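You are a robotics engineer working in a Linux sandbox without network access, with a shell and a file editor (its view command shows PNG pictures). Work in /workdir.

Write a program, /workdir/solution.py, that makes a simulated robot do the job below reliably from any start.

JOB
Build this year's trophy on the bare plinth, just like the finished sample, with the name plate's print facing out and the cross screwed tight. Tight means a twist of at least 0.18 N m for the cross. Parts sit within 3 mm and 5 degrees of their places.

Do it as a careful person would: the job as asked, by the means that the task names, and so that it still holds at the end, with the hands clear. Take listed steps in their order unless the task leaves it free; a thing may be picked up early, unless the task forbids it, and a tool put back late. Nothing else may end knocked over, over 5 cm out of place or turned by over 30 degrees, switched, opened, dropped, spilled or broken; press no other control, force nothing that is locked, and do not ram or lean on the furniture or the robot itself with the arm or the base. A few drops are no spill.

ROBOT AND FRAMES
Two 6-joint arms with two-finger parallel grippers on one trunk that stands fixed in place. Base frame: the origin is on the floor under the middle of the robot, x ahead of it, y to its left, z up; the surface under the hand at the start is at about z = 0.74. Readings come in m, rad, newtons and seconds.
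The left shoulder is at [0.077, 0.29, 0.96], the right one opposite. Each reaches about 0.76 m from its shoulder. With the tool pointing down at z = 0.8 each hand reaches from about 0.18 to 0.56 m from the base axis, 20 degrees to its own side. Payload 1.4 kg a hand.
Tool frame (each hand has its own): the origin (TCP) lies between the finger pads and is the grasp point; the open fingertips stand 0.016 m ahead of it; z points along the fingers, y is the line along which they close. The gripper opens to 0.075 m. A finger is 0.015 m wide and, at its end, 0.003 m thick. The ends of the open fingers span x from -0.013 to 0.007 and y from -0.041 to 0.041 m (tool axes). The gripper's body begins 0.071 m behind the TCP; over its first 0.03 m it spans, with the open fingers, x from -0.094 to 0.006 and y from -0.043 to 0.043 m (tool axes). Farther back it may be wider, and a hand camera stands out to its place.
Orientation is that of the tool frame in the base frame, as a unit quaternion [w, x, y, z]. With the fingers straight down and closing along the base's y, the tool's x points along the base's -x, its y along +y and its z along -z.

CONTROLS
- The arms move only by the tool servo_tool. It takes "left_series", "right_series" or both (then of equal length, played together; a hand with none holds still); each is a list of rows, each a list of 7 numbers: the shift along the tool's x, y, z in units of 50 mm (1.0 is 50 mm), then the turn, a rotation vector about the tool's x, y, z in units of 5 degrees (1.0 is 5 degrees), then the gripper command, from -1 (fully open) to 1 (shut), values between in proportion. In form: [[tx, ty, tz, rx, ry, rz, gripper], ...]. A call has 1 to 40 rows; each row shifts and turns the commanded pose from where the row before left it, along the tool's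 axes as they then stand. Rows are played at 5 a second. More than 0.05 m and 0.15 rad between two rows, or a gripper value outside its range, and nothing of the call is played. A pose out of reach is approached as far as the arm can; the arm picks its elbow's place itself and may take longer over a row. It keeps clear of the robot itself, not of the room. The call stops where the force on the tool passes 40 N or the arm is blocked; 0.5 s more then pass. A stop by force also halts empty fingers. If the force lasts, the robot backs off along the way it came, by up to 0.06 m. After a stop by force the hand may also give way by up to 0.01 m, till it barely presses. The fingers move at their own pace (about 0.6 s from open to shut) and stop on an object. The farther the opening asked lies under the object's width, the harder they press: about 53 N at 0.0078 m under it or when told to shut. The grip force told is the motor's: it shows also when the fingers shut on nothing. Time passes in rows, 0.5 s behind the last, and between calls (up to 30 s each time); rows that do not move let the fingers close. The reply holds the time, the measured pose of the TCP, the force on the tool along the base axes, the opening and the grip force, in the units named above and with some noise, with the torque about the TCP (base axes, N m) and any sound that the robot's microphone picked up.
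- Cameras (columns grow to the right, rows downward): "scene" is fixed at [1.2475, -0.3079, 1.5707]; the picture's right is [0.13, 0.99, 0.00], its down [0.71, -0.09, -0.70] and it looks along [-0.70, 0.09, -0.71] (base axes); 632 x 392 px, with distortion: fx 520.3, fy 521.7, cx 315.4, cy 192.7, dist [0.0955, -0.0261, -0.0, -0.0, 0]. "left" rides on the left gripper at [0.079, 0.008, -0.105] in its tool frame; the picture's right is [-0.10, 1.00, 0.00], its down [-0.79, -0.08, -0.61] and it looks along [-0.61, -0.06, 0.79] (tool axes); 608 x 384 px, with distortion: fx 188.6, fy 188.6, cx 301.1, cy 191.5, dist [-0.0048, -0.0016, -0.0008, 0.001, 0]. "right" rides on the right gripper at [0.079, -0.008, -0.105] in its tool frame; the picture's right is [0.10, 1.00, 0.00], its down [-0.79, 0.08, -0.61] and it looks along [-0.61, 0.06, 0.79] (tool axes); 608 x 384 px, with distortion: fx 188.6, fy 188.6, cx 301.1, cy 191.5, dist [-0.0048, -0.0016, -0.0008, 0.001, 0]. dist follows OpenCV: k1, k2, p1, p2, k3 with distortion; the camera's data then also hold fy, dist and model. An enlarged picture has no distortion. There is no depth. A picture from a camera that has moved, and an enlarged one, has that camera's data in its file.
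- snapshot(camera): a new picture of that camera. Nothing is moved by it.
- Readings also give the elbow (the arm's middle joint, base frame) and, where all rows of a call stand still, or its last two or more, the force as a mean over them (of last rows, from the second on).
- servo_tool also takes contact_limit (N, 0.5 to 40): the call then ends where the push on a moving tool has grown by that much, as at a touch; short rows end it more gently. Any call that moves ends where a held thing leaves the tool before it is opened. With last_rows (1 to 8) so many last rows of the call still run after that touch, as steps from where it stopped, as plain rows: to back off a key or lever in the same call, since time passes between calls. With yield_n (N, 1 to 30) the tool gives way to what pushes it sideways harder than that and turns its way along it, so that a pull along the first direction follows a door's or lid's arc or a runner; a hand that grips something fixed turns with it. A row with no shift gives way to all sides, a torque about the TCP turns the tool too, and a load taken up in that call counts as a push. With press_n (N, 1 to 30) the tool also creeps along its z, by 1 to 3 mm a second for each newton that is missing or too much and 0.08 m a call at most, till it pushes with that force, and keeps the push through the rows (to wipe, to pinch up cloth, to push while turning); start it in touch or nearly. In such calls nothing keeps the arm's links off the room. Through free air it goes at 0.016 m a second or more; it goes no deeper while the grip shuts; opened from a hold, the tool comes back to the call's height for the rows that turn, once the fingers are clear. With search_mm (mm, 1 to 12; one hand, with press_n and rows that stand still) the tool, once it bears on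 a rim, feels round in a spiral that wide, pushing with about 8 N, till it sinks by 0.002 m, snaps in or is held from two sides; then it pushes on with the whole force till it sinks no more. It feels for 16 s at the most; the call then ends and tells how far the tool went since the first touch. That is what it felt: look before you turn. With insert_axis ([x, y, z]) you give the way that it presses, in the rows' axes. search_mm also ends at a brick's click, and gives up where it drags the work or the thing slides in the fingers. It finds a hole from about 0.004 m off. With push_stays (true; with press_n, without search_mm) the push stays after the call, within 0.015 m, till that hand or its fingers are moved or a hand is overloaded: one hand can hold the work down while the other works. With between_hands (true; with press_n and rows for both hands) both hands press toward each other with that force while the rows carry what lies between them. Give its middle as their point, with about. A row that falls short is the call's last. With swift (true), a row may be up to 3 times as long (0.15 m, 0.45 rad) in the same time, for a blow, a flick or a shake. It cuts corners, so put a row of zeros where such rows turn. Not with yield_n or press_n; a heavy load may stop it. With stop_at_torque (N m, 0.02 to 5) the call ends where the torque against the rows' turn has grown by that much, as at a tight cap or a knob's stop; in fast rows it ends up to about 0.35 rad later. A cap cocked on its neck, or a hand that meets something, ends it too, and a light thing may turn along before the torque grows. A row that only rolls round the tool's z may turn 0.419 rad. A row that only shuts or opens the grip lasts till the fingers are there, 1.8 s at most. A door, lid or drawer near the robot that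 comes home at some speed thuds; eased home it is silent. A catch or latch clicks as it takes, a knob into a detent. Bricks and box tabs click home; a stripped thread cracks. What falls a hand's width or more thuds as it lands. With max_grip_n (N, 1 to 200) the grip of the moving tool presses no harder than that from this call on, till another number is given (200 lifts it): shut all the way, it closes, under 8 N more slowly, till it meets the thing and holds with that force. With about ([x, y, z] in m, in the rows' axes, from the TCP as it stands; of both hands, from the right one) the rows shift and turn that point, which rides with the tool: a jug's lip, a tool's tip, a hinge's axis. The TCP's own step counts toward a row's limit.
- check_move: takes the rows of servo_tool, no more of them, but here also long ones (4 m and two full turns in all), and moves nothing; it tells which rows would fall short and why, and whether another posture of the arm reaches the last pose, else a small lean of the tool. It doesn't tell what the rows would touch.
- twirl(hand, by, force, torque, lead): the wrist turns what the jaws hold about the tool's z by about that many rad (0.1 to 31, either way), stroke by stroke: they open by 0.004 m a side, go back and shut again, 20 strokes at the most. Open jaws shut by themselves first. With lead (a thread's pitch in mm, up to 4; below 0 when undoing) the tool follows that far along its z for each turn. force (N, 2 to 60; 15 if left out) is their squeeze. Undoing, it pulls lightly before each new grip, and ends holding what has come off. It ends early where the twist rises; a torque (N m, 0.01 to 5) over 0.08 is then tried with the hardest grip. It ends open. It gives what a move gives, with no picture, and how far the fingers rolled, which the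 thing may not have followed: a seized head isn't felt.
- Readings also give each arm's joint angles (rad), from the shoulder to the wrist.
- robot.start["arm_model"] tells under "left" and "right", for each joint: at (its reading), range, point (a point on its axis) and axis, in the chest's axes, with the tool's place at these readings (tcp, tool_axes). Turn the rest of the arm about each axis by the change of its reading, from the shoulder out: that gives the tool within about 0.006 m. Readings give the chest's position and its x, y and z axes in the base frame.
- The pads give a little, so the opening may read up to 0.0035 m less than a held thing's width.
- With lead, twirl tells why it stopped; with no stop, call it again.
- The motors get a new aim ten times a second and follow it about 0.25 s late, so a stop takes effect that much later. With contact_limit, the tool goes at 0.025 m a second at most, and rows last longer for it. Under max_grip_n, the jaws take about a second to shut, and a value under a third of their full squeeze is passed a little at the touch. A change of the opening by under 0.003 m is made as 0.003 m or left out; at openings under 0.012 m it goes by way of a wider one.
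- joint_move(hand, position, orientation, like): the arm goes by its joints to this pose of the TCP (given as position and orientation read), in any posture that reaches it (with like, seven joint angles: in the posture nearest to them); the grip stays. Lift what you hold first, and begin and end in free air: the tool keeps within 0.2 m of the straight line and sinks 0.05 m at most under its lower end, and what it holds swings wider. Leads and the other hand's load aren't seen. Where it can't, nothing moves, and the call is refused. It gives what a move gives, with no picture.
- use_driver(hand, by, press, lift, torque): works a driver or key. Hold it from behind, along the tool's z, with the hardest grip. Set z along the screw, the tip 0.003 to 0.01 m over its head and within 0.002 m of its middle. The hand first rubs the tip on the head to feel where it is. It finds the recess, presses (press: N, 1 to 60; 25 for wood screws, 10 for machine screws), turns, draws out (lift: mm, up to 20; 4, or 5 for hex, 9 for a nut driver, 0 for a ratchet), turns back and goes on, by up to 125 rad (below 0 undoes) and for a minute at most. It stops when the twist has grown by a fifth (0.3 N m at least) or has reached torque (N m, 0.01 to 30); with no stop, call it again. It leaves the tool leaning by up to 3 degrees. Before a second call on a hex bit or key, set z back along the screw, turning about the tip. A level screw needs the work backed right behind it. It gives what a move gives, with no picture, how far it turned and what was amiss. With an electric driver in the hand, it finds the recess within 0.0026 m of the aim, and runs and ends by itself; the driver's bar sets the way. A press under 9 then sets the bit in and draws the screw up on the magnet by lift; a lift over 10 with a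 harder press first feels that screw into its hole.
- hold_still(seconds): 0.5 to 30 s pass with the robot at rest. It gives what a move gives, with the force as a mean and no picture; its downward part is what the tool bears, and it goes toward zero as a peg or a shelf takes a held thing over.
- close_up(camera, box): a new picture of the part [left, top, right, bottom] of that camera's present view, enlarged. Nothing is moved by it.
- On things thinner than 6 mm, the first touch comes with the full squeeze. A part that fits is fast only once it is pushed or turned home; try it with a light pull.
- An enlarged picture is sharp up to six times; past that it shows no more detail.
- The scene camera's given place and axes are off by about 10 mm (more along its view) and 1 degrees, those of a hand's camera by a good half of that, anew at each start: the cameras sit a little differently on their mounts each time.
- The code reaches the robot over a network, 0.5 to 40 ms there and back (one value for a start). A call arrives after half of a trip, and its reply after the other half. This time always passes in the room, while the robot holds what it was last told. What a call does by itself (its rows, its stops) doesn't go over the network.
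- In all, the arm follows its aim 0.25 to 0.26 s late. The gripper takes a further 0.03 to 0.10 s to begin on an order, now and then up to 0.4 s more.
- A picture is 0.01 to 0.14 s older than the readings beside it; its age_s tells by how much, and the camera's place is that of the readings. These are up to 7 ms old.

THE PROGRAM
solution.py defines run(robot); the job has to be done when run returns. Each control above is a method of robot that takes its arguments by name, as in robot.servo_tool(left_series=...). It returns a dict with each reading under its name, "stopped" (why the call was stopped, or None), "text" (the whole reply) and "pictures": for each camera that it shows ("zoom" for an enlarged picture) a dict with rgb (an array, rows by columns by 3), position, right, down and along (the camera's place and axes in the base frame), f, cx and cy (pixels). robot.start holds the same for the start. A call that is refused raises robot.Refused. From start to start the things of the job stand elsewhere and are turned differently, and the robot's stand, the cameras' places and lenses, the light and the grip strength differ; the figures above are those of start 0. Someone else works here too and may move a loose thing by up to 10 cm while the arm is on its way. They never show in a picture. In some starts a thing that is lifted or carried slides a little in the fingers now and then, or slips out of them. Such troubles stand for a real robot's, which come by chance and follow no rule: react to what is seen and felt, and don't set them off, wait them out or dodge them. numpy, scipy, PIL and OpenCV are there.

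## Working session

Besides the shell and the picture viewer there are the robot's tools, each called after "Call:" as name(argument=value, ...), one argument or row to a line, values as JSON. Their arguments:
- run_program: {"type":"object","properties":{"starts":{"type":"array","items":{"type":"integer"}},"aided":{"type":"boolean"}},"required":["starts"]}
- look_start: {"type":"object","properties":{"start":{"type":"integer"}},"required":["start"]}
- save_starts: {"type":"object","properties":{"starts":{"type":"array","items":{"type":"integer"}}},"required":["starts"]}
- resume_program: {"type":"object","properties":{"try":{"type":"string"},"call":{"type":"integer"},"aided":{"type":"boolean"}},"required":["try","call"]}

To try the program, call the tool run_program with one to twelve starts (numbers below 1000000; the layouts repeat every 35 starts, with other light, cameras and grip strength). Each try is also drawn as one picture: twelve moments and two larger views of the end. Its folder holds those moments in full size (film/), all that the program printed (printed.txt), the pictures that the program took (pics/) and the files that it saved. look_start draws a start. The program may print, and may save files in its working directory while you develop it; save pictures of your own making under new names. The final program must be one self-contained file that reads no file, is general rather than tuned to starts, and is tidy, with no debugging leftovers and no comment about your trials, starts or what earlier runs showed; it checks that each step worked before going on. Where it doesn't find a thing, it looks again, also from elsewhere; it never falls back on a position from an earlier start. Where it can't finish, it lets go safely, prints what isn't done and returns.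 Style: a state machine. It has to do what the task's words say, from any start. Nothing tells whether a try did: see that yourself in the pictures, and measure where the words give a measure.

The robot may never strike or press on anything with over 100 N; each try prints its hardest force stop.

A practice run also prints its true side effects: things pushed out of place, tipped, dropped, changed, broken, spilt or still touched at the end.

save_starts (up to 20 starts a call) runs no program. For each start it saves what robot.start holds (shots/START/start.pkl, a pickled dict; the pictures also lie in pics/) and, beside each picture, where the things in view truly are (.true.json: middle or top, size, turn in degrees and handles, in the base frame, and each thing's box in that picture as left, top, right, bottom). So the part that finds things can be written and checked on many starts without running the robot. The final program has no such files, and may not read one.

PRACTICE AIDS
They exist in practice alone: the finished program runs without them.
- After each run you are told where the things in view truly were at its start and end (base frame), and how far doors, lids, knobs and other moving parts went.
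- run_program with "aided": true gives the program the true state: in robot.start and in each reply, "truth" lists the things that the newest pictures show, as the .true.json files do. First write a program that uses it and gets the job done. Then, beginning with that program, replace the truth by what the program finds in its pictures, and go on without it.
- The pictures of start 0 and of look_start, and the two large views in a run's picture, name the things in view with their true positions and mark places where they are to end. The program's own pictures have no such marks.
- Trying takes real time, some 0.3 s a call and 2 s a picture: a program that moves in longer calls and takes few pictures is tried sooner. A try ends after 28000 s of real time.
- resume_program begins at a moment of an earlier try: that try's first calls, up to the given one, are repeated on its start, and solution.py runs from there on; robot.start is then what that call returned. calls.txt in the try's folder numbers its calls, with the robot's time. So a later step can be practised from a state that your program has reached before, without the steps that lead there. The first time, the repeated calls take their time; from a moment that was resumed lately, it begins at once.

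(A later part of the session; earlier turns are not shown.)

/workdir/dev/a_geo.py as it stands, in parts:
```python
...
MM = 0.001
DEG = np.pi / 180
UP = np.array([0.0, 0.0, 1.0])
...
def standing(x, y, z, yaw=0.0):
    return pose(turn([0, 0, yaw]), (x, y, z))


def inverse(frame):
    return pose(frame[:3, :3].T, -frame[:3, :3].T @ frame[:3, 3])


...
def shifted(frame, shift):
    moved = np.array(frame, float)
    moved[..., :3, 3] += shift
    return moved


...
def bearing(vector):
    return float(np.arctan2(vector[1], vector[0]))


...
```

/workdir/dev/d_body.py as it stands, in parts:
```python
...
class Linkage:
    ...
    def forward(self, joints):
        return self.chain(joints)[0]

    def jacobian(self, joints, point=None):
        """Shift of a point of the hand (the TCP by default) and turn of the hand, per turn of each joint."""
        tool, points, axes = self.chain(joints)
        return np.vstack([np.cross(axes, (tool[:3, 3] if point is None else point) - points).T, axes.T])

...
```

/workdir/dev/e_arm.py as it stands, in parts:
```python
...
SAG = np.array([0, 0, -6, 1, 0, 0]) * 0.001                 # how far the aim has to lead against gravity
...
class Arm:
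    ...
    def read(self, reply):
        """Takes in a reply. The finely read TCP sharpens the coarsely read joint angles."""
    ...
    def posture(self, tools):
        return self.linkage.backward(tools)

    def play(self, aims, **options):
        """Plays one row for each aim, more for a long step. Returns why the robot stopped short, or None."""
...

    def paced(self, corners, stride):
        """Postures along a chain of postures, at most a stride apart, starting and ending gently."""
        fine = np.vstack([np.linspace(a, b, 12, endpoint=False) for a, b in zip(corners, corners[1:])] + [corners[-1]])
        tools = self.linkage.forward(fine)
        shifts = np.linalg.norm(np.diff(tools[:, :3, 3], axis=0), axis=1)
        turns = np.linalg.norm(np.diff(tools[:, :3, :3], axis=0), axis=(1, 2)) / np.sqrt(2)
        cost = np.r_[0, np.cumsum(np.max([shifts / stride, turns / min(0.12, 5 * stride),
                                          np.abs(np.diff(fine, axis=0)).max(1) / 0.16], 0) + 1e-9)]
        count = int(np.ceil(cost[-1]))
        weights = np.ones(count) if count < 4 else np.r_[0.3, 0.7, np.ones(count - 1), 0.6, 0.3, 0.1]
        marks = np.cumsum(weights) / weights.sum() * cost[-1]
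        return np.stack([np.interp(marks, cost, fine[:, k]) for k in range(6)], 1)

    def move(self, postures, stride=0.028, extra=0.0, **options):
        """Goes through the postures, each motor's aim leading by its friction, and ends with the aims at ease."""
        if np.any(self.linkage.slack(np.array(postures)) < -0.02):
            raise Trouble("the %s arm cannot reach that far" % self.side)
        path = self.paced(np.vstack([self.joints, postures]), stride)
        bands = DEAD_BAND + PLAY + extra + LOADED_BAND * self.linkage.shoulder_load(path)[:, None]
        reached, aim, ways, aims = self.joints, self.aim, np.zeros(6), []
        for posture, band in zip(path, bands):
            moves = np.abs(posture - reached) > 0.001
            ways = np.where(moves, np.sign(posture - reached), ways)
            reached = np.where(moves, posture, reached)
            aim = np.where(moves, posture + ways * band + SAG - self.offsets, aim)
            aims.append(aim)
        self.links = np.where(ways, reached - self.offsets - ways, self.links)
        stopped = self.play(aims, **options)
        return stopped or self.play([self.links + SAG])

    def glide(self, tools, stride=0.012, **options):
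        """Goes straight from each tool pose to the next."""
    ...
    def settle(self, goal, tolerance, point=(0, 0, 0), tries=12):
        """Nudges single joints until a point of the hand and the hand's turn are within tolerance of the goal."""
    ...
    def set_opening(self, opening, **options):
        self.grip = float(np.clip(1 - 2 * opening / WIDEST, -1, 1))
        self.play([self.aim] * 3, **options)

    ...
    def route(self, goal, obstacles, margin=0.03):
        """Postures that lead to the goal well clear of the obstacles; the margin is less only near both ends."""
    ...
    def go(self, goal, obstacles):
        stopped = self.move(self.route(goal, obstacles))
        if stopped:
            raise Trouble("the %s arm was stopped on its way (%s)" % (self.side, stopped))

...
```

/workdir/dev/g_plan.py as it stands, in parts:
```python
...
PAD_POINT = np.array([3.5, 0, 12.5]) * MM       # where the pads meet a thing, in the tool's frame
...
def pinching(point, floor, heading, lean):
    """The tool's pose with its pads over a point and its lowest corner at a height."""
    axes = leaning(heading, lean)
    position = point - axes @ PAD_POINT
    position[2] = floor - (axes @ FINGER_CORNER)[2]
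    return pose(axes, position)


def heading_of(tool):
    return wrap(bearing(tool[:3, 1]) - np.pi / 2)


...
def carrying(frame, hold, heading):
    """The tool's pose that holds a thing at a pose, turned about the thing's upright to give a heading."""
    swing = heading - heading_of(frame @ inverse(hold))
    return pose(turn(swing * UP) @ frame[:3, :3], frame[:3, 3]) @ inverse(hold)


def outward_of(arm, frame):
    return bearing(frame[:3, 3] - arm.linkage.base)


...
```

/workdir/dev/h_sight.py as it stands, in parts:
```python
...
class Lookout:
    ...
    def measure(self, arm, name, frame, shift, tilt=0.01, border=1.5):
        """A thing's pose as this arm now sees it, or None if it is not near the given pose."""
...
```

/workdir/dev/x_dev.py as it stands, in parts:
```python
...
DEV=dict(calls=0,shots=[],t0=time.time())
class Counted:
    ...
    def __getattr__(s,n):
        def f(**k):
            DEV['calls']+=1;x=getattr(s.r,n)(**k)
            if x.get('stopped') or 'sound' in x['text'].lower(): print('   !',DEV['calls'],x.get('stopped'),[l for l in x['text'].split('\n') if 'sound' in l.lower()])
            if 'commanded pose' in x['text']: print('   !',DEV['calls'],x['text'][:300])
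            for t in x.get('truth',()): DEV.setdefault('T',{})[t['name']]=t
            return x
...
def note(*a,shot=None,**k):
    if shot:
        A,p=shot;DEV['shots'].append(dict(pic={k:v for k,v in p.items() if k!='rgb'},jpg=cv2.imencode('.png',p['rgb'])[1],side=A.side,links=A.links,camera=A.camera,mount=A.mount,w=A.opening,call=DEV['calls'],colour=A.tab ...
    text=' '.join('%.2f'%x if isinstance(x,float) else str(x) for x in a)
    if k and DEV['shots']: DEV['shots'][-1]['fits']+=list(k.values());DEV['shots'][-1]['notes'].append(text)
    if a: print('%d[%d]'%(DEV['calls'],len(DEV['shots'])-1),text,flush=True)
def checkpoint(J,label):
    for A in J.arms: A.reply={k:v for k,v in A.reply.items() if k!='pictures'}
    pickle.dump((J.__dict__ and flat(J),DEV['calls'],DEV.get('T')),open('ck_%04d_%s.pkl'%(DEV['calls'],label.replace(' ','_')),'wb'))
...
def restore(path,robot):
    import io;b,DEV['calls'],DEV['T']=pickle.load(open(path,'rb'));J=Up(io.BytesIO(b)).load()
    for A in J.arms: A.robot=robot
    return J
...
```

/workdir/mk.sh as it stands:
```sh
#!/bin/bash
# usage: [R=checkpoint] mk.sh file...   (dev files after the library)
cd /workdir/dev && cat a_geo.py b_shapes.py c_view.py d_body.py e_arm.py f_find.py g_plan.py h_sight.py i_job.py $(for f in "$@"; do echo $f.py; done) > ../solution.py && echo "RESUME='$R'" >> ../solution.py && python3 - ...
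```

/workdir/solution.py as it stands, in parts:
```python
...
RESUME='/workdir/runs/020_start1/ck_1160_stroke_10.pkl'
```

```bash
cd /workdir && cat > dev/e14.py <<'E'
def probe(A,label):
    a0=A.aim.copy();o=[]
    for s in (1,-1,1,-1):
        d=s*np.array([.03,.03,.04,.04,.04,.04]);A.play(np.linspace(A.aim,a0+d,4)[1:]);o.append(A.aim-A.motors)
    A.play([a0]);o=np.array(o)/MM;c=o.mean(0)
    print(label,'centre',c,'twist',A.linkage.jacobian(A.joints)@c,'band',(o[2]-o[3]+o[0]-o[1])/4,'t',A.reply['time'])
def sync(a,robot):
    T=a.linkage.forward(a.motors);t0=a.reply['time']
    x=robot.joint_move(hand=a.side,position=T[:3,3].tolist(),orientation=np.roll(Rotation.from_matrix(T[:3,:3]).as_quat(),1).tolist(),like=a.reply[a.side+'_joint angles'])
    a.aim=a.motors.copy();a.read(x);print('sync took',x['time']-t0)
def main(robot):
    J=restore(RESUME,robot);A=J.arm;B=J.bench;cross=J.cross
    A.glide([shifted(A.tool,.07*UP)])
    sync(A,robot);probe(A,'synced');sync(A,robot);probe(A,'synced')
    p=A.tool
    robot.servo_tool(right_series=[[0,.004,0,0,0,0,A.grip]]*40);robot.servo_tool(right_series=[[0,-.16,0,0,0,0,A.grip]]);probe(A,'small rows')
    sync(A,robot)
    for k in range(40): robot.servo_tool(right_series=[[0,0,0,0,0,0,A.grip]])
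    probe(A,'zero calls');sync(A,robot)
    a0=A.aim.copy();r=np.random.default_rng(0)
    for k in range(40): A.play([a0+r.normal(0,.01,6)])
    A.play([a0]);probe(A,'nudges');sync(A,robot)
    q=A.joints
    for k in range(4):
        A.move(np.array([q+[-.5,-.2,0,0,-.4,.3],q+[-.9,-.2,0.2,0.4,-.4,-.8]]));A.move(q)
    probe(A,'long moves');sync(A,robot)
    for k in range(6): A.set_opening(.05);A.set_opening(0,max_grip_n=30)
    A.set_opening(.03);probe(A,'grips')
E
R=$(ls /workdir/runs/020_start1/ck_*stroke_10.pkl) ./mk.sh x_truth x_dev e14
```

```text
(no output)
```

Call:
resume_program(
  try="020_start1",
  call=1160,
  aided=true,
)

```text
start 1: the program ran to its end; ended at 1426 s after 155 calls; force stops 0; side effects: none; picture: runs/023_start1/film.png
truly, at the start (base frame, m): round foot middle [0.336, -0.229, 0.747], turned 10.0 degrees; large ring middle [0.239, -0.11, 0.745], turned -56.0 degrees; cone middle [0.274, 0.227, 0.753], turned 137.0 degrees; medium ring middle [0.553, -0.033, 0.745], turned 83.0 degrees; stem middle [0.251, 0.115, 0.757], turned 72.0 degrees; small ring middle [0.399, 0.208, 0.745], turned -176.0 degrees; collar middle [0.532, 0.142, 0.747], turned 3.0 degrees; neck middle [0.449, -0.253, 0.747], turned -14.0 degrees; crown middle [0.468, 0.121, 0.756], turned 98.0 degrees; name plate middle [0.534, -0.293, 0.76], turned -98.0 degrees; cross middle [0.262, -0.228, 0.748], turned 128.0 degrees; bare plinth middle [0.37, -0.01, 0.84], turned -90.0 degrees; plate holder middle [0.534, -0.293, 0.746], turned -98.0 degrees; sample sign middle [0.603, 0.28, 0.76], turned -90.0 degrees; finished trophy middle [0.676, 0.052, 0.857], turned -122.0 degrees
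truly, at the end (base frame, m): round foot middle [0.377, -0.011, 0.777], turned 79.0 degrees; large ring middle [0.377, -0.011, 0.789], turned -137.0 degrees; cone middle [0.377, -0.011, 0.807], turned 111.0 degrees; medium ring middle [0.378, -0.011, 0.825], turned 80.0 degrees; stem middle [0.377, -0.01, 0.847], turned 118.0 degrees; small ring middle [0.377, -0.01, 0.869], turned 155.0 degrees; collar middle [0.378, -0.011, 0.88], turned -38.0 degrees; neck middle [0.378, -0.011, 0.894], turned 19.0 degrees; crown middle [0.378, -0.01, 0.917], turned 75.0 degrees; name plate middle [0.534, -0.293, 0.76], turned -98.0 degrees; cross middle [0.378, -0.011, 0.954], turned 178.0 degrees; bare plinth middle [0.37, -0.011, 0.84], turned -90.0 degrees
sync took 0.7000000000000455
synced centre [-1.67  0.92  0.29 -5.5   0.07 -1.05] twist [ 1.12  0.3   0.16  2.57 -2.6  -1.1 ] band [ 5.   14.85 11.09 18.12 19.95 14.46] t 1255.3
sync took 0.7000000000000455
synced centre [ 0.99 -1.   -2.84  0.18  2.51  1.72] twist [ 0.1   0.29  1.59  3.2  -3.66 -1.67] band [ 4.87 14.88 15.42 15.71 19.17 16.19] t 1261.2
small rows centre [ 0.95 -1.73 -2.47  1.62  2.07  0.69] twist [-0.18 -0.06  1.54  1.71 -2.76 -0.83] band [ 4.35 11.76 14.88 16.05 17.91 13.29] t 1275.6
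sync took 0.8000000000001819
zero calls centre [-0.18  3.01 -5.9  -0.66  0.99 -1.01] twist [ 0.92  0.81  1.17  1.58 -2.76 -0.31] band [ 4.59 12.38 17.53 11.66 17.16 12.48] t 1310.5
sync took 0.7000000000000455
nudges centre [-1.41  3.11 -2.37 -5.33  1.58 -0.13] twist [ 1.55  0.65  0.48  2.87 -3.65 -2.49] band [ 5.1  15.03 11.85 19.54 18.39 16.99] t 1346.6
sync took 0.8000000000001819
long moves centre [ 1.46 -0.41 -6.15  1.68  2.16  1.31] twist [-0.05  0.49  2.44  4.07 -3.98 -0.86] band [ 6.03 16.23 10.15 19.68 18.49 16.51] t 1392.4
sync took 0.6999999999998181
grips centre [ 1.43 -0.06 -3.2  -1.21  2.8   0.93] twist [ 0.13  0.51  1.62  3.21 -4.   -1.23] band [ 4.26 12.59 14.93 16.2  15.88 16.04] t 1426.3
real time 89
```

```bash
cd /workdir && python3 - <<'E'
p='dev/e_arm.py';s=open(p).read()
s=s.replace('''    def paced(self, corners, stride):''','''    def ease(self):
        """Sets the aim outright to where the arm is, which rows alone cannot do. For free air only."""
        aim = self.links + SAG
        tool = self.linkage.forward(aim)
        try:
            self.read(self.robot.joint_move(
                hand=self.side, position=tool[:3, 3].tolist(), like=self.reply[self.side + "_joint angles"],
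                orientation=np.roll(Rotation.from_matrix(tool[:3, :3]).as_quat(), 1).tolist()))
            self.aim = aim
        except self.robot.Refused:
            self.play([aim])

    def paced(self, corners, stride):''')
s=s.replace('''    def move(self, postures, stride=0.028, extra=0.0, **options):''','''    def move(self, postures, stride=0.028, extra=0.0, free=False, **options):''')
s=s.replace('''        return stopped or self.play([self.links + SAG])''','''        return stopped or (self.ease() if free else self.play([self.links + SAG]))''')
s=s.replace('''        stopped = self.move(self.route(goal, obstacles))''','''        stopped = self.move(self.route(goal, obstacles), free=True)''')
open(p,'w').write(s)
E
cat > dev/e13.py <<'E'
def tr(robot,A,n='cross'):
    r=robot.snapshot(camera='scene');T={t['name']:t for t in r['truth']}
    print('      truth',[(t['centre'],t['yaw'],t['tilt'],t['foot_top_z'][0]) for t in (T.get(n),T.get('bare plinth')) if t],T.get('crown',{}).get('yaw'))
    return T
def main(robot):
    J=restore(RESUME,robot);A=J.arm;B=J.bench;cross=J.cross
    out=outward_of(A,cross)
    def grip(c,h,lift=0): return pinching(c[:3,3],c[2,3]+.033+lift,h,55*DEG)
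    def look(h): return J.lookout.measure(A,'cross',cross,.003,(.01,.01,.1))
    A.glide([shifted(A.tool,.015*UP)],free=True)
    for k in range(11,16):
        hs=out+55*DEG-(out+55*DEG-bearing(cross[:3,0]))%(np.pi/2);he=out-45*DEG
        A.move(A.posture(np.array([grip(cross,h,.004) for h in np.linspace(heading_of(A.tool),hs,20)])),.02,free=True)
        seen=look(hs);cross=shifted(cross,seen[:3,3]-cross[:3,3])
        note('settle',A.settle(grip(cross,hs),(.001,.001,.0007),PAD_POINT))
        A.set_opening(0,max_grip_n=200);note('closed',A.opening/MM,A.reply[A.side+'_finger_force'],A.force,A.reply[A.side+'_ft_torque'])
        hold=inverse(A.tool)@cross;h0=heading_of(A.tool);marks=np.linspace(h0,he,2 if k<13 else 13)
        for a,b in zip(marks,marks[1:]):
            A.move(A.posture(np.array([carrying(shifted(cross,-.00125*(h0-h)/2/np.pi*UP),hold,h) for h in np.linspace(a,b,25)[1:]])),.006,**(dict(stop_at_torque=.1) if k<13 else {}))
            note('turn',k,(heading_of(A.tool)-h0)/DEG,(b-h0)/DEG,((A.tool@hold)[:3,3]-cross[:3,3])/MM,A.force,A.reply[A.side+'_ft_torque'],A.opening/MM);T=tr(robot,A)
            if abs(T['bare plinth']['yaw']+90)>12: break
        cross=A.tool@hold;cross=standing(*cross[:3,3],bearing(cross[:3,0]))
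        A.set_opening(.026);look(he);tr(robot,A)
        J.cross=cross;checkpoint(J,'stroke %d'%k)
        if abs(T['bare plinth']['yaw']+90)>12: break
E
R=$(ls /workdir/runs/020_start1/ck_*stroke_10.pkl) ./mk.sh x_truth x_dev e13
```

```text
(no output)
```

Call:
resume_program(
  try="020_start1",
  call=1160,
  aided=true,
)

```text
start 1: the program ran to its end; ended at 1418 s after 179 calls; force stops 0; side effects: none; picture: runs/024_start1/film.png
truly, at the start (base frame, m): round foot middle [0.336, -0.229, 0.747], turned 10.0 degrees; large ring middle [0.239, -0.11, 0.745], turned -56.0 degrees; cone middle [0.274, 0.227, 0.753], turned 137.0 degrees; medium ring middle [0.553, -0.033, 0.745], turned 83.0 degrees; stem middle [0.251, 0.115, 0.757], turned 72.0 degrees; small ring middle [0.399, 0.208, 0.745], turned -176.0 degrees; collar middle [0.532, 0.142, 0.747], turned 3.0 degrees; neck middle [0.449, -0.253, 0.747], turned -14.0 degrees; crown middle [0.468, 0.121, 0.756], turned 98.0 degrees; name plate middle [0.534, -0.293, 0.76], turned -98.0 degrees; cross middle [0.262, -0.228, 0.748], turned 128.0 degrees; bare plinth middle [0.37, -0.01, 0.84], turned -90.0 degrees; plate holder middle [0.534, -0.293, 0.746], turned -98.0 degrees; sample sign middle [0.603, 0.28, 0.76], turned -90.0 degrees; finished trophy middle [0.676, 0.052, 0.857], turned -122.0 degrees
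truly, at the end (base frame, m): round foot middle [0.377, -0.011, 0.777], turned 78.0 degrees; large ring middle [0.377, -0.011, 0.789], turned -138.0 degrees; cone middle [0.377, -0.011, 0.807], turned 111.0 degrees; medium ring middle [0.378, -0.011, 0.825], turned 80.0 degrees; stem middle [0.377, -0.01, 0.847], turned 118.0 degrees; small ring middle [0.377, -0.01, 0.869], turned 154.0 degrees; collar middle [0.378, -0.011, 0.88], turned -38.0 degrees; neck middle [0.378, -0.011, 0.894], turned 19.0 degrees; crown middle [0.378, -0.01, 0.917], turned 75.0 degrees; name plate middle [0.534, -0.293, 0.76], turned -98.0 degrees; cross middle [0.378, -0.011, 0.953], turned -92.0 degrees; bare plinth middle [0.37, -0.011, 0.84], turned -91.0 degrees; finished trophy middle [0.676, 0.052, 0.857], turned -122.0 degrees; plate holder middle [0.534, -0.293, 0.746], turned -98.0 degrees; sample sign middle [0.603, 0.28, 0.76], turned -90.0 degrees
02, 0.0]
1302[8] turn 15 -7.27 -7.49 [-0.05 -0.26 -0.18] [ 0.4  0.3 -0.2] [-0.01, -0.05, 0.05] 9.00
      truth [([0.378, -0.011, 0.953], -10.0, 0, 0.933), ([0.37, -0.011, 0.84], -91.0, 0, 0.74)] 75.0
1305[8] turn 15 -14.70 -14.98 [-0.01 -0.1  -0.03] [-0.5  0.4  0. ] [0.05, -0.06, 0.03] 9.00
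      truth [([0.378, -0.011, 0.953], -17.0, 0, 0.933), ([0.37, -0.011, 0.84], -91.0, 0, 0.74)] 75.0
1308[8] turn 15 -22.36 -22.47 [-0.25 -0.21 -0.32] [-1.7  0.7  0. ] [-0.06, 0.01, 0.01] 9.00
      truth [([0.378, -0.011, 0.953], -25.0, 0, 0.933), ([0.37, -0.011, 0.84], -91.0, 0, 0.74)] 75.0
1311[8] turn 15 -30.11 -29.95 [-0.32 -0.18 -0.15] [-0.9 -0.9  0.1] [0.04, 0.01, 0.04] 9.00
      truth [([0.378, -0.011, 0.953], -33.0, 0, 0.933), ([0.37, -0.011, 0.84], -91.0, 0, 0.74)] 75.0
1314[8] turn 15 -37.79 -37.44 [-0.45 -0.17 -0.25] [-1.1 -1.4  0.9] [0.18, -0.05, -0.02] 9.00
      truth [([0.378, -0.011, 0.953], -40.0, 0, 0.933), ([0.37, -0.011, 0.84], -91.0, 0, 0.74)] 75.0
1317[8] turn 15 -45.04 -44.93 [-0.4  -0.37 -0.34] [-0.2 -1.   0. ] [0.01, 0.06, 0.07] 9.00
      truth [([0.378, -0.011, 0.953], -47.0, 0, 0.933), ([0.37, -0.011, 0.84], -91.0, 0, 0.74)] 75.0
1320[8] turn 15 -52.31 -52.42 [-0.67  0.12  0.02] [-2.3 -1.9 -0.3] [0.16, -0.1, 0.0] 9.00
      truth [([0.378, -0.011, 0.953], -55.0, 0, 0.933), ([0.37, -0.011, 0.84], -91.0, 0, 0.74)] 75.0
1323[8] turn 15 -59.99 -59.91 [-0.74 -0.06 -0.1 ] [ 0.2 -0.3  0.6] [0.11, 0.0, 0.02] 9.00
      truth [([0.378, -0.011, 0.953], -62.0, 0, 0.933), ([0.37, -0.011, 0.84], -91.0, 0, 0.74)] 75.0
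1326[8] turn 15 -67.21 -67.40 [-1.    0.24 -0.12] [-1.4 -3.1 -0.9] [0.17, -0.14, 0.06] 9.00
      truth [([0.378, -0.011, 0.953], -70.0, 0, 0.933), ([0.37, -0.011, 0.84], -91.0, 0, 0.74)] 75.0
1329[8] turn 15 -74.93 -74.88 [-0.82 -0.48 -0.15] [-1.  -1.2 -0.2] [0.14, -0.07, 0.04] 9.00
      truth [([0.378, -0.011, 0.953], -77.0, 0, 0.933), ([0.37, -0.011, 0.84], -91.0, 0, 0.74)] 75.0
1332[8] turn 15 -82.31 -82.37 [-1.47 -0.07 -0.79] [ 0.1 -1.6  0.8] [0.09, -0.07, 0.03] 9.00
      truth [([0.378, -0.011, 0.953], -85.0, 0, 0.933), ([0.37, -0.011, 0.84], -91.0, 0, 0.74)] 75.0
1335[8] turn 15 -89.92 -89.86 [-1.57  0.02 -0.57] [-0.7 -1.2 -0.2] [0.07, -0.12, -0.02] 9.00
      truth [([0.378, -0.011, 0.953], -92.0, 0, 0.933), ([0.37, -0.011, 0.84], -91.0, 0, 0.74)] 75.0
1338[9] measure cross 0.87 [-0.42  0.48  0.59  0.74  4.43 20.09]
      truth [([0.378, -0.011, 0.953], -92.0, 0, 0.933), ([0.37, -0.011, 0.84], -91.0, 0, 0.74)] 75.0
real time 397
```

```bash
cd /workdir && cat runs/024_start1/printed.txt | sed 's/  */ /g' | awk '/truth/{printf "%s\n",$0;next}{printf "\n%s",$0}' | grep -v '^$' | cut -c1-210
```

```text
1165[0] measure cross 0.91 [ -0.88 -0.44 0.19 -5.99 -0.4 -16.53]
1171[0] settle 3
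1172[0] closed 9.00 54.00 [ 0.2 0.2 -0.3] [0.02, 0.04, -0.04]
 ! 1173 stopped in row 15 (right hand): the torque grew by the amount asked; the commanded pose is now the measured one []
 ! 1173 time: 1263.7
left_position: [0.252, 0.3022, 1.0584]
left_orientation: [0.168, 0.053, 0.984, -0.016]
left_contact_force: [0.6, 0.8, 1.3]
left_ft_torque: [0.03, 0.01, 0.03]
left_gripper_width: 0.0459
left_finger_force: 0.0
left_joint angles: [-0.033, -0.384, 0.0, 1.808, 1.384, 1.51, -0.131]
left_elbow
1173[0] turn 11 -22.04 -91.01 [ 0.93 -0.91 0.29] [-1.1 -1.5 -0.7] [0.11, -0.07, -0.02] 9.00 truth [([0.378, -0.011, 0.954], 157.0, 0, 0.934), ([0.37, -0.011, 0.84], -90.0, 0, 0.74)] 75.0
1176[1] measure cross 0.95 [-0.3 -0.25 -0.21 -1.25 -3.45 19.73] truth [([0.378, -0.011, 0.954], 157.0, 0, 0.934), ([0.37, -0.011, 0.84], -90.0, 0, 0.74)] 75.0
1180[2] measure cross 0.89 [ 0.59 -0.27 -1.01 -2.61 -3.71 -8.24]
1186[2] settle 3
1187[2] closed 9.00 54.10 [-1. -1. 1.6] [0.05, -0.05, -0.02]
 ! 1188 stopped in row 7 (right hand): the torque grew by the amount asked; the commanded pose is now the measured one []
 ! 1188 time: 1275.1
left_position: [0.252, 0.3022, 1.0584]
left_orientation: [0.168, 0.053, 0.984, -0.016]
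left_contact_force: [0.3, 0.2, 0.1]
left_ft_torque: [-0.05, 0.0, 0.01]
left_gripper_width: 0.0459
left_finger_force: 0.0
left_joint angles: [-0.035, -0.384, 0.0, 1.808, 1.384, 1.51, -0.131]
left_elbow
1188[2] turn 12 -7.63 -69.19 [ 1.32 -1.39 0.77] [-0.2 1.2 0.3] [-0.04, 0.07, -0.05] 9.00 truth [([0.378, -0.011, 0.954], 149.0, 0, 0.934), ([0.37, -0.011, 0.84], -90.0, 0, 0.74)] 75.0
1191[3] measure cross 0.89 [ 0.33 -0.21 0.31 -4.9 -2.66 -15.76] truth [([0.378, -0.011, 0.954], 149.0, 0, 0.934), ([0.37, -0.011, 0.84], -90.0, 0, 0.74)] 75.0
1195[4] measure cross 0.92 [ 2.09 -0.39 -0.8 -3.24 -1.7 -4.33]
1199[4] settle 2
1200[4] closed 9.00 54.00 [-0.5 0.2 0.5] [0.08, -0.03, -0.01]
1202[4] turn 13 -5.15 -5.11 [-0.04 -0.39 -0.21] [-0.1 0.3 -0.5] [0.01, 0.06, 0.02] 9.00 truth [([0.378, -0.011, 0.954], 144.0, 0, 0.934), ([0.37, -0.011, 0.84], -90.0, 0, 0.74)] 75.0
1205[4] turn 13 -10.22 -10.22 [-0.24 -0.36 -0.25] [ 0.7 0.1 -0.3] [0.04, 0.06, -0.01] 9.00 truth [([0.378, -0.011, 0.954], 139.0, 0, 0.934), ([0.37, -0.011, 0.84], -90.0, 0, 0.74)] 75.0
1208[4] turn 13 -15.33 -15.33 [-0.52 -0.03 -0.02] [ 1.5 0.6 -0.3] [0.01, 0.08, 0.01] 9.00 truth [([0.378, -0.011, 0.954], 134.0, 0, 0.934), ([0.37, -0.011, 0.84], -90.0, 0, 0.74)] 75.0
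1211[4] turn 13 -20.30 -20.43 [-0.74 0.05 0.06] [-0.8 -0.6 -0.2] [0.06, 0.0, 0.01] 9.00 truth [([0.378, -0.011, 0.954], 129.0, 0, 0.934), ([0.37, -0.011, 0.84], -90.0, 0, 0.74)] 75.0
1214[4] turn 13 -25.13 -25.54 [-0.76 0.13 0.07] [-0.7 -1.3 0.5] [0.13, -0.1, 0.0] 9.00 truth [([0.378, -0.011, 0.954], 124.0, 0, 0.934), ([0.37, -0.011, 0.84], -90.0, 0, 0.74)] 75.0
1217[4] turn 13 -30.81 -30.65 [-1.13 0.26 -0.08] [0. 0.2 0.6] [0.17, -0.06, 0.01] 9.00 truth [([0.378, -0.011, 0.954], 118.0, 0, 0.934), ([0.37, -0.011, 0.84], -90.0, 0, 0.74)] 75.0
1220[4] turn 13 -35.19 -35.76 [-1.14 0.23 -0.08] [-1. 0.1 0.6] [0.08, 0.09, 0.0] 9.00 truth [([0.378, -0.011, 0.954], 114.0, 0, 0.934), ([0.37, -0.011, 0.84], -90.0, 0, 0.74)] 75.0
1223[4] turn 13 -40.76 -40.87 [-1.07 0.1 -0.11] [-1.3 -1.7 -1. ] [0.11, 0.02, 0.01] 9.00 truth [([0.378, -0.011, 0.954], 108.0, 0, 0.934), ([0.37, -0.011, 0.84], -90.0, 0, 0.74)] 75.0
1226[4] turn 13 -45.69 -45.98 [-1.48 0.34 -0.21] [-0.5 -1.3 -0.2] [0.07, 0.0, 0.02] 9.00 truth [([0.378, -0.011, 0.954], 103.0, 0, 0.934), ([0.37, -0.011, 0.84], -90.0, 0, 0.74)] 75.0
1229[4] turn 13 -50.96 -51.09 [-1.41 0.31 -0.08] [-1.8 -1.6 -0.2] [0.13, -0.08, 0.01] 9.00 truth [([0.378, -0.011, 0.954], 98.0, 0, 0.934), ([0.37, -0.011, 0.84], -90.0, 0, 0.74)] 75.0
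1232[4] turn 13 -55.97 -56.19 [-1.64 0.34 -0.23] [-1.1 -0.8 0.4] [0.13, -0.06, 0.01] 9.00 truth [([0.378, -0.011, 0.954], 93.0, 0, 0.934), ([0.37, -0.011, 0.84], -90.0, 0, 0.74)] 75.0
1235[4] turn 13 -60.84 -61.30 [-1.75 -0. -0.54] [-0.9 -0.6 -0.6] [0.1, 0.02, 0.04] 9.00 truth [([0.378, -0.011, 0.954], 88.0, 0, 0.934), ([0.37, -0.011, 0.84], -90.0, 0, 0.74)] 75.0
1238[5] measure cross 0.87 [ 0.29 -0.56 0.76 1.15 -3.1 19.18] truth [([0.378, -0.011, 0.954], 88.0, 0, 0.934), ([0.37, -0.011, 0.84], -90.0, 0, 0.74)] 75.0
1242[6] measure cross 0.85 [ 0.61 -1.88 0.9 0.38 -1.77 2.31]
1246[6] settle 2
1247[6] closed 9.00 53.90 [-1. -0.9 0.1] [-0.01, 0.02, 0.03]
1249[6] turn 14 -7.14 -7.55 [ 0.11 -0.12 -0.6 ] [-1. -0.1 -0.1] [0.0, -0.08, 0.01] 9.00 truth [([0.378, -0.011, 0.954], 81.0, 0, 0.934), ([0.37, -0.011, 0.84], -91.0, 0, 0.74)] 75.0
1252[6] turn 14 -14.81 -15.10 [ 0.18 -0.17 -0.67] [-0.7 0.2 0.7] [-0.01, -0.07, -0.01] 9.00 truth [([0.378, -0.011, 0.954], 73.0, 0, 0.934), ([0.37, -0.011, 0.84], -91.0, 0, 0.74)] 75.0
1255[6] turn 14 -22.24 -22.66 [ 0.07 -0.09 -0.76] [-0.8 -0.1 0.1] [0.13, -0.06, 0.01] 9.00 truth [([0.378, -0.011, 0.954], 66.0, 0, 0.934), ([0.37, -0.011, 0.84], -91.0, 0, 0.74)] 75.0
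1258[6] turn 14 -30.17 -30.21 [ 0.12 -0.13 -0.58] [-0.4 -0.6 -0.1] [0.0, 0.08, 0.06] 9.00 truth [([0.378, -0.011, 0.954], 58.0, 0, 0.934), ([0.37, -0.011, 0.84], -91.0, 0, 0.74)] 75.0
1261[6] turn 14 -37.38 -37.76 [ 0.15 -0.24 -0.56] [0.3 0. 0.3] [-0.09, 0.09, 0.03] 9.00 truth [([0.378, -0.011, 0.954], 51.0, 0, 0.934), ([0.37, -0.011, 0.84], -91.0, 0, 0.74)] 75.0
1264[6] turn 14 -45.25 -45.31 [ 0.05 -0.28 -0.61] [-0.1 0.5 -0.3] [0.07, 0.05, -0.01] 9.00 truth [([0.378, -0.011, 0.954], 43.0, 0, 0.934), ([0.37, -0.011, 0.84], -91.0, 0, 0.74)] 75.0
1267[6] turn 14 -52.49 -52.86 [-0.34 -0.32 -0.14] [ 1.4 -0.2 -0.6] [0.06, 0.1, 0.03] 9.00 truth [([0.378, -0.011, 0.954], 36.0, 0, 0.934), ([0.37, -0.011, 0.84], -91.0, 0, 0.74)] 75.0
1270[6] turn 14 -60.28 -60.42 [-0.28 -0.25 -0.26] [-0.1 -1.6 -0.1] [0.08, -0.05, -0.01] 9.00 truth [([0.378, -0.011, 0.954], 28.0, 0, 0.934), ([0.37, -0.011, 0.84], -91.0, 0, 0.74)] 75.0
1273[6] turn 14 -67.64 -67.97 [-0.45 -0.28 -0.43] [-0.6 -1.1 0.2] [0.04, 0.02, -0.02] 9.00 truth [([0.378, -0.011, 0.954], 20.0, 0, 0.934), ([0.37, -0.011, 0.84], -91.0, 0, 0.74)] 75.0
1276[6] turn 14 -75.22 -75.52 [-0.83 -0.3 -0.61] [1.5 0.6 0.5] [0.07, 0.08, 0.04] 9.00 truth [([0.378, -0.011, 0.954], 13.0, 0, 0.934), ([0.37, -0.011, 0.84], -91.0, 0, 0.74)] 75.0
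1279[6] turn 14 -83.16 -83.07 [-0.88 -0.52 -0.88] [-0.2 -0.6 0.6] [0.09, -0.03, 0.01] 9.00 truth [([0.378, -0.011, 0.954], 5.0, 0, 0.933), ([0.37, -0.011, 0.84], -91.0, 0, 0.74)] 75.0
1282[6] turn 14 -90.41 -90.62 [-1.23 -0.69 -1.18] [-1.3 0. -0.5] [0.12, -0.04, -0.01] 9.00 truth [([0.378, -0.011, 0.953], -2.0, 0, 0.933), ([0.37, -0.011, 0.84], -91.0, 0, 0.74)] 75.0
1285[7] measure cross 0.94 [-0.4 0.41 0.55 1.04 -0.87 8.97] truth [([0.378, -0.011, 0.953], -2.0, 0, 0.933), ([0.37, -0.011, 0.84], -91.0, 0, 0.74)] 75.0
1289[8] measure cross 0.86 [0.89 0.27 0.66 5.67 1.03 2.07]
1299[8] settle 5
1300[8] closed 9.00 54.50 [ 0.1 -0.4 -0.6] [0.11, 0.02, 0.0]
1302[8] turn 15 -7.27 -7.49 [-0.05 -0.26 -0.18] [ 0.4 0.3 -0.2] [-0.01, -0.05, 0.05] 9.00 truth [([0.378, -0.011, 0.953], -10.0, 0, 0.933), ([0.37, -0.011, 0.84], -91.0, 0, 0.74)] 75.0
1305[8] turn 15 -14.70 -14.98 [-0.01 -0.1 -0.03] [-0.5 0.4 0. ] [0.05, -0.06, 0.03] 9.00 truth [([0.378, -0.011, 0.953], -17.0, 0, 0.933), ([0.37, -0.011, 0.84], -91.0, 0, 0.74)] 75.0
1308[8] turn 15 -22.36 -22.47 [-0.25 -0.21 -0.32] [-1.7 0.7 0. ] [-0.06, 0.01, 0.01] 9.00 truth [([0.378, -0.011, 0.953], -25.0, 0, 0.933), ([0.37, -0.011, 0.84], -91.0, 0, 0.74)] 75.0
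1311[8] turn 15 -30.11 -29.95 [-0.32 -0.18 -0.15] [-0.9 -0.9 0.1] [0.04, 0.01, 0.04] 9.00 truth [([0.378, -0.011, 0.953], -33.0, 0, 0.933), ([0.37, -0.011, 0.84], -91.0, 0, 0.74)] 75.0
1314[8] turn 15 -37.79 -37.44 [-0.45 -0.17 -0.25] [-1.1 -1.4 0.9] [0.18, -0.05, -0.02] 9.00 truth [([0.378, -0.011, 0.953], -40.0, 0, 0.933), ([0.37, -0.011, 0.84], -91.0, 0, 0.74)] 75.0
1317[8] turn 15 -45.04 -44.93 [-0.4 -0.37 -0.34] [-0.2 -1. 0. ] [0.01, 0.06, 0.07] 9.00 truth [([0.378, -0.011, 0.953], -47.0, 0, 0.933), ([0.37, -0.011, 0.84], -91.0, 0, 0.74)] 75.0
1320[8] turn 15 -52.31 -52.42 [-0.67 0.12 0.02] [-2.3 -1.9 -0.3] [0.16, -0.1, 0.0] 9.00 truth [([0.378, -0.011, 0.953], -55.0, 0, 0.933), ([0.37, -0.011, 0.84], -91.0, 0, 0.74)] 75.0
1323[8] turn 15 -59.99 -59.91 [-0.74 -0.06 -0.1 ] [ 0.2 -0.3 0.6] [0.11, 0.0, 0.02] 9.00 truth [([0.378, -0.011, 0.953], -62.0, 0, 0.933), ([0.37, -0.011, 0.84], -91.0, 0, 0.74)] 75.0
1326[8] turn 15 -67.21 -67.40 [-1. 0.24 -0.12] [-1.4 -3.1 -0.9] [0.17, -0.14, 0.06] 9.00 truth [([0.378, -0.011, 0.953], -70.0, 0, 0.933), ([0.37, -0.011, 0.84], -91.0, 0, 0.74)] 75.0
1329[8] turn 15 -74.93 -74.88 [-0.82 -0.48 -0.15] [-1. -1.2 -0.2] [0.14, -0.07, 0.04] 9.00 truth [([0.378, -0.011, 0.953], -77.0, 0, 0.933), ([0.37, -0.011, 0.84], -91.0, 0, 0.74)] 75.0
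1332[8] turn 15 -82.31 -82.37 [-1.47 -0.07 -0.79] [ 0.1 -1.6 0.8] [0.09, -0.07, 0.03] 9.00 truth [([0.378, -0.011, 0.953], -85.0, 0, 0.933), ([0.37, -0.011, 0.84], -91.0, 0, 0.74)] 75.0
1335[8] turn 15 -89.92 -89.86 [-1.57 0.02 -0.57] [-0.7 -1.2 -0.2] [0.07, -0.12, -0.02] 9.00 truth [([0.378, -0.011, 0.953], -92.0, 0, 0.933), ([0.37, -0.011, 0.84], -91.0, 0, 0.74)] 75.0
1338[9] measure cross 0.87 [-0.42 0.48 0.59 0.74 4.43 20.09] truth [([0.378, -0.011, 0.953], -92.0, 0, 0.933), ([0.37, -0.011, 0.84], -91.0, 0, 0.74)] 75.0
real time 397
```

```bash
cd /workdir && python3 - <<'E'
p='dev/x_dev.py';s=open(p).read()
s=s.replace("""            if 'commanded pose' in x['text']: print('   !',DEV['calls'],x['text'][:300])\n""","")
open(p,'w').write(s)
p='dev/e13.py';s=open(p).read()
s=s.replace("range(11,16)","range(11,19)").replace("2 if k<13 else 13","2 if k<14 else 10").replace(",**(dict(stop_at_torque=.1) if k<13 else {})","")
s=s.replace("""print('      truth',[(t['centre'],t['yaw'],t['tilt'],t['foot_top_z'][0]) for t in (T.get(n),T.get('bare plinth')) if t],T.get('crown',{}).get('yaw'))""",
"""print('      truth',[(t['centre'][2],t['yaw']) for t in (T.get(n),T.get('bare plinth')) if t],T.get('crown',{}).get('yaw'))""")
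open(p,'w').write(s)
E
R=$(ls /workdir/runs/020_start1/ck_*stroke_10.pkl) ./mk.sh x_truth x_dev e13
```

```text
(no output)
```

Call:
resume_program(
  try="020_start1",
  call=1160,
  aided=true,
)

```text
start 1: the program ran to its end; ended at 1487 s after 203 calls; force stops 0; side effects: none; picture: runs/025_start1/film.png
truly, at the start (base frame, m): round foot middle [0.336, -0.229, 0.747], turned 10.0 degrees; large ring middle [0.239, -0.11, 0.745], turned -56.0 degrees; cone middle [0.274, 0.227, 0.753], turned 137.0 degrees; medium ring middle [0.553, -0.033, 0.745], turned 83.0 degrees; stem middle [0.251, 0.115, 0.757], turned 72.0 degrees; small ring middle [0.399, 0.208, 0.745], turned -176.0 degrees; collar middle [0.532, 0.142, 0.747], turned 3.0 degrees; neck middle [0.449, -0.253, 0.747], turned -14.0 degrees; crown middle [0.468, 0.121, 0.756], turned 98.0 degrees; name plate middle [0.534, -0.293, 0.76], turned -98.0 degrees; cross middle [0.262, -0.228, 0.748], turned 128.0 degrees; bare plinth middle [0.37, -0.01, 0.84], turned -90.0 degrees; plate holder middle [0.534, -0.293, 0.746], turned -98.0 degrees; sample sign middle [0.603, 0.28, 0.76], turned -90.0 degrees; finished trophy middle [0.676, 0.052, 0.857], turned -122.0 degrees
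truly, at the end (base frame, m): round foot middle [0.369, -0.005, 0.777], turned 61.0 degrees; large ring middle [0.369, -0.004, 0.789], turned -155.0 degrees; cone middle [0.369, -0.004, 0.807], turned 92.0 degrees; medium ring middle [0.369, -0.004, 0.824], turned 60.0 degrees; stem middle [0.369, -0.004, 0.846], turned 97.0 degrees; small ring middle [0.369, -0.004, 0.868], turned 132.0 degrees; collar middle [0.369, -0.004, 0.88], turned -61.0 degrees; neck middle [0.369, -0.004, 0.894], turned -6.0 degrees; crown middle [0.37, -0.004, 0.917], turned 49.0 degrees; name plate middle [0.534, -0.293, 0.76], turned -98.0 degrees; cross middle [0.37, -0.004, 0.952], turned -38.0 degrees; bare plinth middle [0.362, -0.002, 0.84], turned -108.0 degrees; finished trophy middle [0.676, 0.052, 0.857], turned -122.0 degrees; plate holder middle [0.534, -0.293, 0.746], turned -98.0 degrees; sample sign middle [0.603, 0.28, 0.76], turned -90.0 degrees
cross 0.97 [ 1.66 -0.55 -0.61 -0.19 -2.1  16.5 ]
1306[10] settle 1
1307[10] closed 9.00 53.70 [-0.7 -0.1  0.5] [0.06, 0.06, 0.1]
1309[10] turn 16 -9.58 -10.05 [0.39 0.26 0.05] [-1.  -0.7  0.5] [-0.01, 0.04, 0.07] 9.00
      truth [(0.953, 79.0), (0.84, -91.0)] 68.0
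1312[10] turn 16 -19.53 -20.11 [0.66 0.25 0.36] [-1.  -1.3  0.5] [0.08, 0.01, 0.04] 9.00
      truth [(0.952, 69.0), (0.84, -91.0)] 68.0
1315[10] turn 16 -29.33 -30.16 [ 0.69  0.17 -0.04] [-1.3 -0.9  0.7] [0.05, -0.01, 0.06] 9.00
      truth [(0.952, 59.0), (0.84, -91.0)] 68.0
1318[10] turn 16 -39.55 -40.22 [ 1.14 -0.51 -0.07] [ 0.1 -1.2  0.4] [0.11, -0.01, 0.06] 9.00
      truth [(0.952, 49.0), (0.84, -91.0)] 68.0
1321[10] turn 16 -49.58 -50.27 [ 0.95 -0.62  0.65] [-1.7 -0.5  0.2] [0.21, -0.08, 0.07] 9.00
      truth [(0.952, 39.0), (0.84, -91.0)] 67.0
1324[10] turn 16 -59.41 -60.33 [ 0.76 -0.82  0.39] [ 0.  -1.4 -0.3] [0.08, -0.01, 0.09] 9.00
      truth [(0.952, 29.0), (0.84, -91.0)] 67.0
1327[10] turn 16 -69.40 -70.38 [ 0.36 -0.91  0.2 ] [-1.5 -1.5 -0.1] [0.2, -0.12, 0.09] 9.00
      truth [(0.952, 19.0), (0.84, -91.0)] 67.0
1330[10] turn 16 -79.06 -80.44 [ 0.02 -1.02  0.31] [-0.6 -3.  -0.1] [0.11, -0.05, 0.11] 9.00
      truth [(0.952, 10.0), (0.84, -91.0)] 66.0
1333[10] turn 16 -89.76 -90.49 [-0.68 -1.21 -0.01] [-0.4 -3.3 -0.6] [0.14, -0.13, 0.1] 9.00
      truth [(0.952, -1.0), (0.84, -92.0)] 66.0
1336[11] measure cross 0.91 [-1.01  0.51  0.35  3.13 -1.59 20.98]
      truth [(0.952, -1.0), (0.84, -92.0)] 66.0
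1340[12] measure cross 0.94 [  0.36  -0.2    0.19   3.24   0.58 -14.51]
1344[12] settle 2
1345[12] closed 9.00 54.00 [-0.4 -1.3  0.4] [0.06, -0.03, 0.14]
1347[12] turn 17 -8.84 -10.10 [ 0.79 -0.06  0.02] [-0.1 -0.3 -0.5] [0.03, -0.01, 0.13] 9.00
      truth [(0.952, -9.0), (0.84, -92.0)] 65.0
1350[12] turn 17 -18.50 -20.21 [ 0.83 -0.25 -0.04] [ 0.2 -1.1  0.3] [0.04, 0.01, 0.12] 9.00
      truth [(0.952, -18.0), (0.84, -92.0)] 65.0
1353[12] turn 17 -27.31 -30.31 [-1.05 -0.31 -0.14] [-0.4 -0.9  0.4] [0.16, 0.0, 0.26] 9.20
      truth [(0.952, -25.0), (0.84, -95.0)] 62.0
1356[12] turn 17 -36.42 -40.42 [-4.32  2.16 -0.22] [-1.9 -2.8  0.3] [0.18, -0.01, 0.25] 9.70
      truth [(0.952, -31.0), (0.84, -102.0)] 55.0
1359[12] turn 17 -46.28 -50.52 [-6.41  4.25  0.26] [-0.9 -1.8  0.1] [0.16, -0.02, 0.26] 10.10
      truth [(0.952, -38.0), (0.84, -108.0)] 49.0
1362[13] measure cross 0.67 [ -1.34   1.69  -0.22  -0.02   9.11 113.89]
      truth [(0.952, -38.0), (0.84, -108.0)] 49.0
real time 528
```

```bash
cd /workdir && cat runs/025_start1/printed.txt | sed 's/  */ /g' | awk '/truth/{printf "%s\n",$0;next}{printf "\n%s",$0}' | grep -v '^$' | cut -c1-170 | tail -32
```

```text
1276[8] turn 15 -19.64 -19.99 [0.76 0.01 0.08] [ 0.3 -0.2 0.6] [0.12, -0.07, -0.02] 9.00 truth [(0.953, 158.0), (0.84, -91.0)] 71.0
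1279[8] turn 15 -29.64 -29.99 [ 0.76 -0.16 0.18] [-0.5 0.2 -0.1] [0.07, -0.04, 0.04] 9.00 truth [(0.953, 148.0), (0.84, -91.0)] 69.0
1282[8] turn 15 -39.78 -39.99 [ 0.65 -0.17 -0.14] [ 0.1 -0.5 -0.4] [0.03, 0.07, 0.03] 9.00 truth [(0.953, 138.0), (0.84, -91.0)] 69.0
1285[8] turn 15 -49.77 -49.98 [ 0.54 -0.3 0.07] [ 0.7 0.4 -0.3] [0.06, 0.02, 0.01] 9.00 truth [(0.953, 128.0), (0.84, -91.0)] 69.0
1288[8] turn 15 -59.49 -59.98 [ 0.51 -0.32 -0.09] [-0.5 -0.1 -0.5] [0.03, 0.11, 0.02] 9.00 truth [(0.953, 118.0), (0.84, -91.0)] 69.0
1291[8] turn 15 -69.16 -69.98 [ 0.06 -0.13 -0.09] [-1.4 -2.3 -0.1] [0.06, -0.04, 0.01] 9.00 truth [(0.953, 109.0), (0.84, -91.0)] 69.0
1294[8] turn 15 -79.45 -79.98 [-0.33 -0.2 -0.13] [ 0.6 0.3 -0.3] [0.06, -0.01, 0.08] 9.00 truth [(0.953, 98.0), (0.84, -91.0)] 69.0
1297[8] turn 15 -89.28 -89.97 [-0.53 -0.7 -0.3 ] [ 0.3 0.2 -0.4] [0.11, -0.03, 0.09] 9.00 truth [(0.953, 89.0), (0.84, -91.0)] 69.0
1300[9] measure cross 0.93 [ 0.51 0.31 0.27 -0.12 -2.21 -10.43] truth [(0.953, 89.0), (0.84, -91.0)] 69.0
1304[10] measure cross 0.97 [ 1.66 -0.55 -0.61 -0.19 -2.1 16.5 ]
1306[10] settle 1
1307[10] closed 9.00 53.70 [-0.7 -0.1 0.5] [0.06, 0.06, 0.1]
1309[10] turn 16 -9.58 -10.05 [0.39 0.26 0.05] [-1. -0.7 0.5] [-0.01, 0.04, 0.07] 9.00 truth [(0.953, 79.0), (0.84, -91.0)] 68.0
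1312[10] turn 16 -19.53 -20.11 [0.66 0.25 0.36] [-1. -1.3 0.5] [0.08, 0.01, 0.04] 9.00 truth [(0.952, 69.0), (0.84, -91.0)] 68.0
1315[10] turn 16 -29.33 -30.16 [ 0.69 0.17 -0.04] [-1.3 -0.9 0.7] [0.05, -0.01, 0.06] 9.00 truth [(0.952, 59.0), (0.84, -91.0)] 68.0
1318[10] turn 16 -39.55 -40.22 [ 1.14 -0.51 -0.07] [ 0.1 -1.2 0.4] [0.11, -0.01, 0.06] 9.00 truth [(0.952, 49.0), (0.84, -91.0)] 68.0
1321[10] turn 16 -49.58 -50.27 [ 0.95 -0.62 0.65] [-1.7 -0.5 0.2] [0.21, -0.08, 0.07] 9.00 truth [(0.952, 39.0), (0.84, -91.0)] 67.0
1324[10] turn 16 -59.41 -60.33 [ 0.76 -0.82 0.39] [ 0. -1.4 -0.3] [0.08, -0.01, 0.09] 9.00 truth [(0.952, 29.0), (0.84, -91.0)] 67.0
1327[10] turn 16 -69.40 -70.38 [ 0.36 -0.91 0.2 ] [-1.5 -1.5 -0.1] [0.2, -0.12, 0.09] 9.00 truth [(0.952, 19.0), (0.84, -91.0)] 67.0
1330[10] turn 16 -79.06 -80.44 [ 0.02 -1.02 0.31] [-0.6 -3. -0.1] [0.11, -0.05, 0.11] 9.00 truth [(0.952, 10.0), (0.84, -91.0)] 66.0
1333[10] turn 16 -89.76 -90.49 [-0.68 -1.21 -0.01] [-0.4 -3.3 -0.6] [0.14, -0.13, 0.1] 9.00 truth [(0.952, -1.0), (0.84, -92.0)] 66.0
1336[11] measure cross 0.91 [-1.01 0.51 0.35 3.13 -1.59 20.98] truth [(0.952, -1.0), (0.84, -92.0)] 66.0
1340[12] measure cross 0.94 [ 0.36 -0.2 0.19 3.24 0.58 -14.51]
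1344[12] settle 2
1345[12] closed 9.00 54.00 [-0.4 -1.3 0.4] [0.06, -0.03, 0.14]
1347[12] turn 17 -8.84 -10.10 [ 0.79 -0.06 0.02] [-0.1 -0.3 -0.5] [0.03, -0.01, 0.13] 9.00 truth [(0.952, -9.0), (0.84, -92.0)] 65.0
1350[12] turn 17 -18.50 -20.21 [ 0.83 -0.25 -0.04] [ 0.2 -1.1 0.3] [0.04, 0.01, 0.12] 9.00 truth [(0.952, -18.0), (0.84, -92.0)] 65.0
1353[12] turn 17 -27.31 -30.31 [-1.05 -0.31 -0.14] [-0.4 -0.9 0.4] [0.16, 0.0, 0.26] 9.20 truth [(0.952, -25.0), (0.84, -95.0)] 62.0
1356[12] turn 17 -36.42 -40.42 [-4.32 2.16 -0.22] [-1.9 -2.8 0.3] [0.18, -0.01, 0.25] 9.70 truth [(0.952, -31.0), (0.84, -102.0)] 55.0
1359[12] turn 17 -46.28 -50.52 [-6.41 4.25 0.26] [-0.9 -1.8 0.1] [0.16, -0.02, 0.26] 10.10 truth [(0.952, -38.0), (0.84, -108.0)] 49.0
1362[13] measure cross 0.67 [ -1.34 1.69 -0.22 -0.02 9.11 113.89] truth [(0.952, -38.0), (0.84, -108.0)] 49.0
real time 528
```

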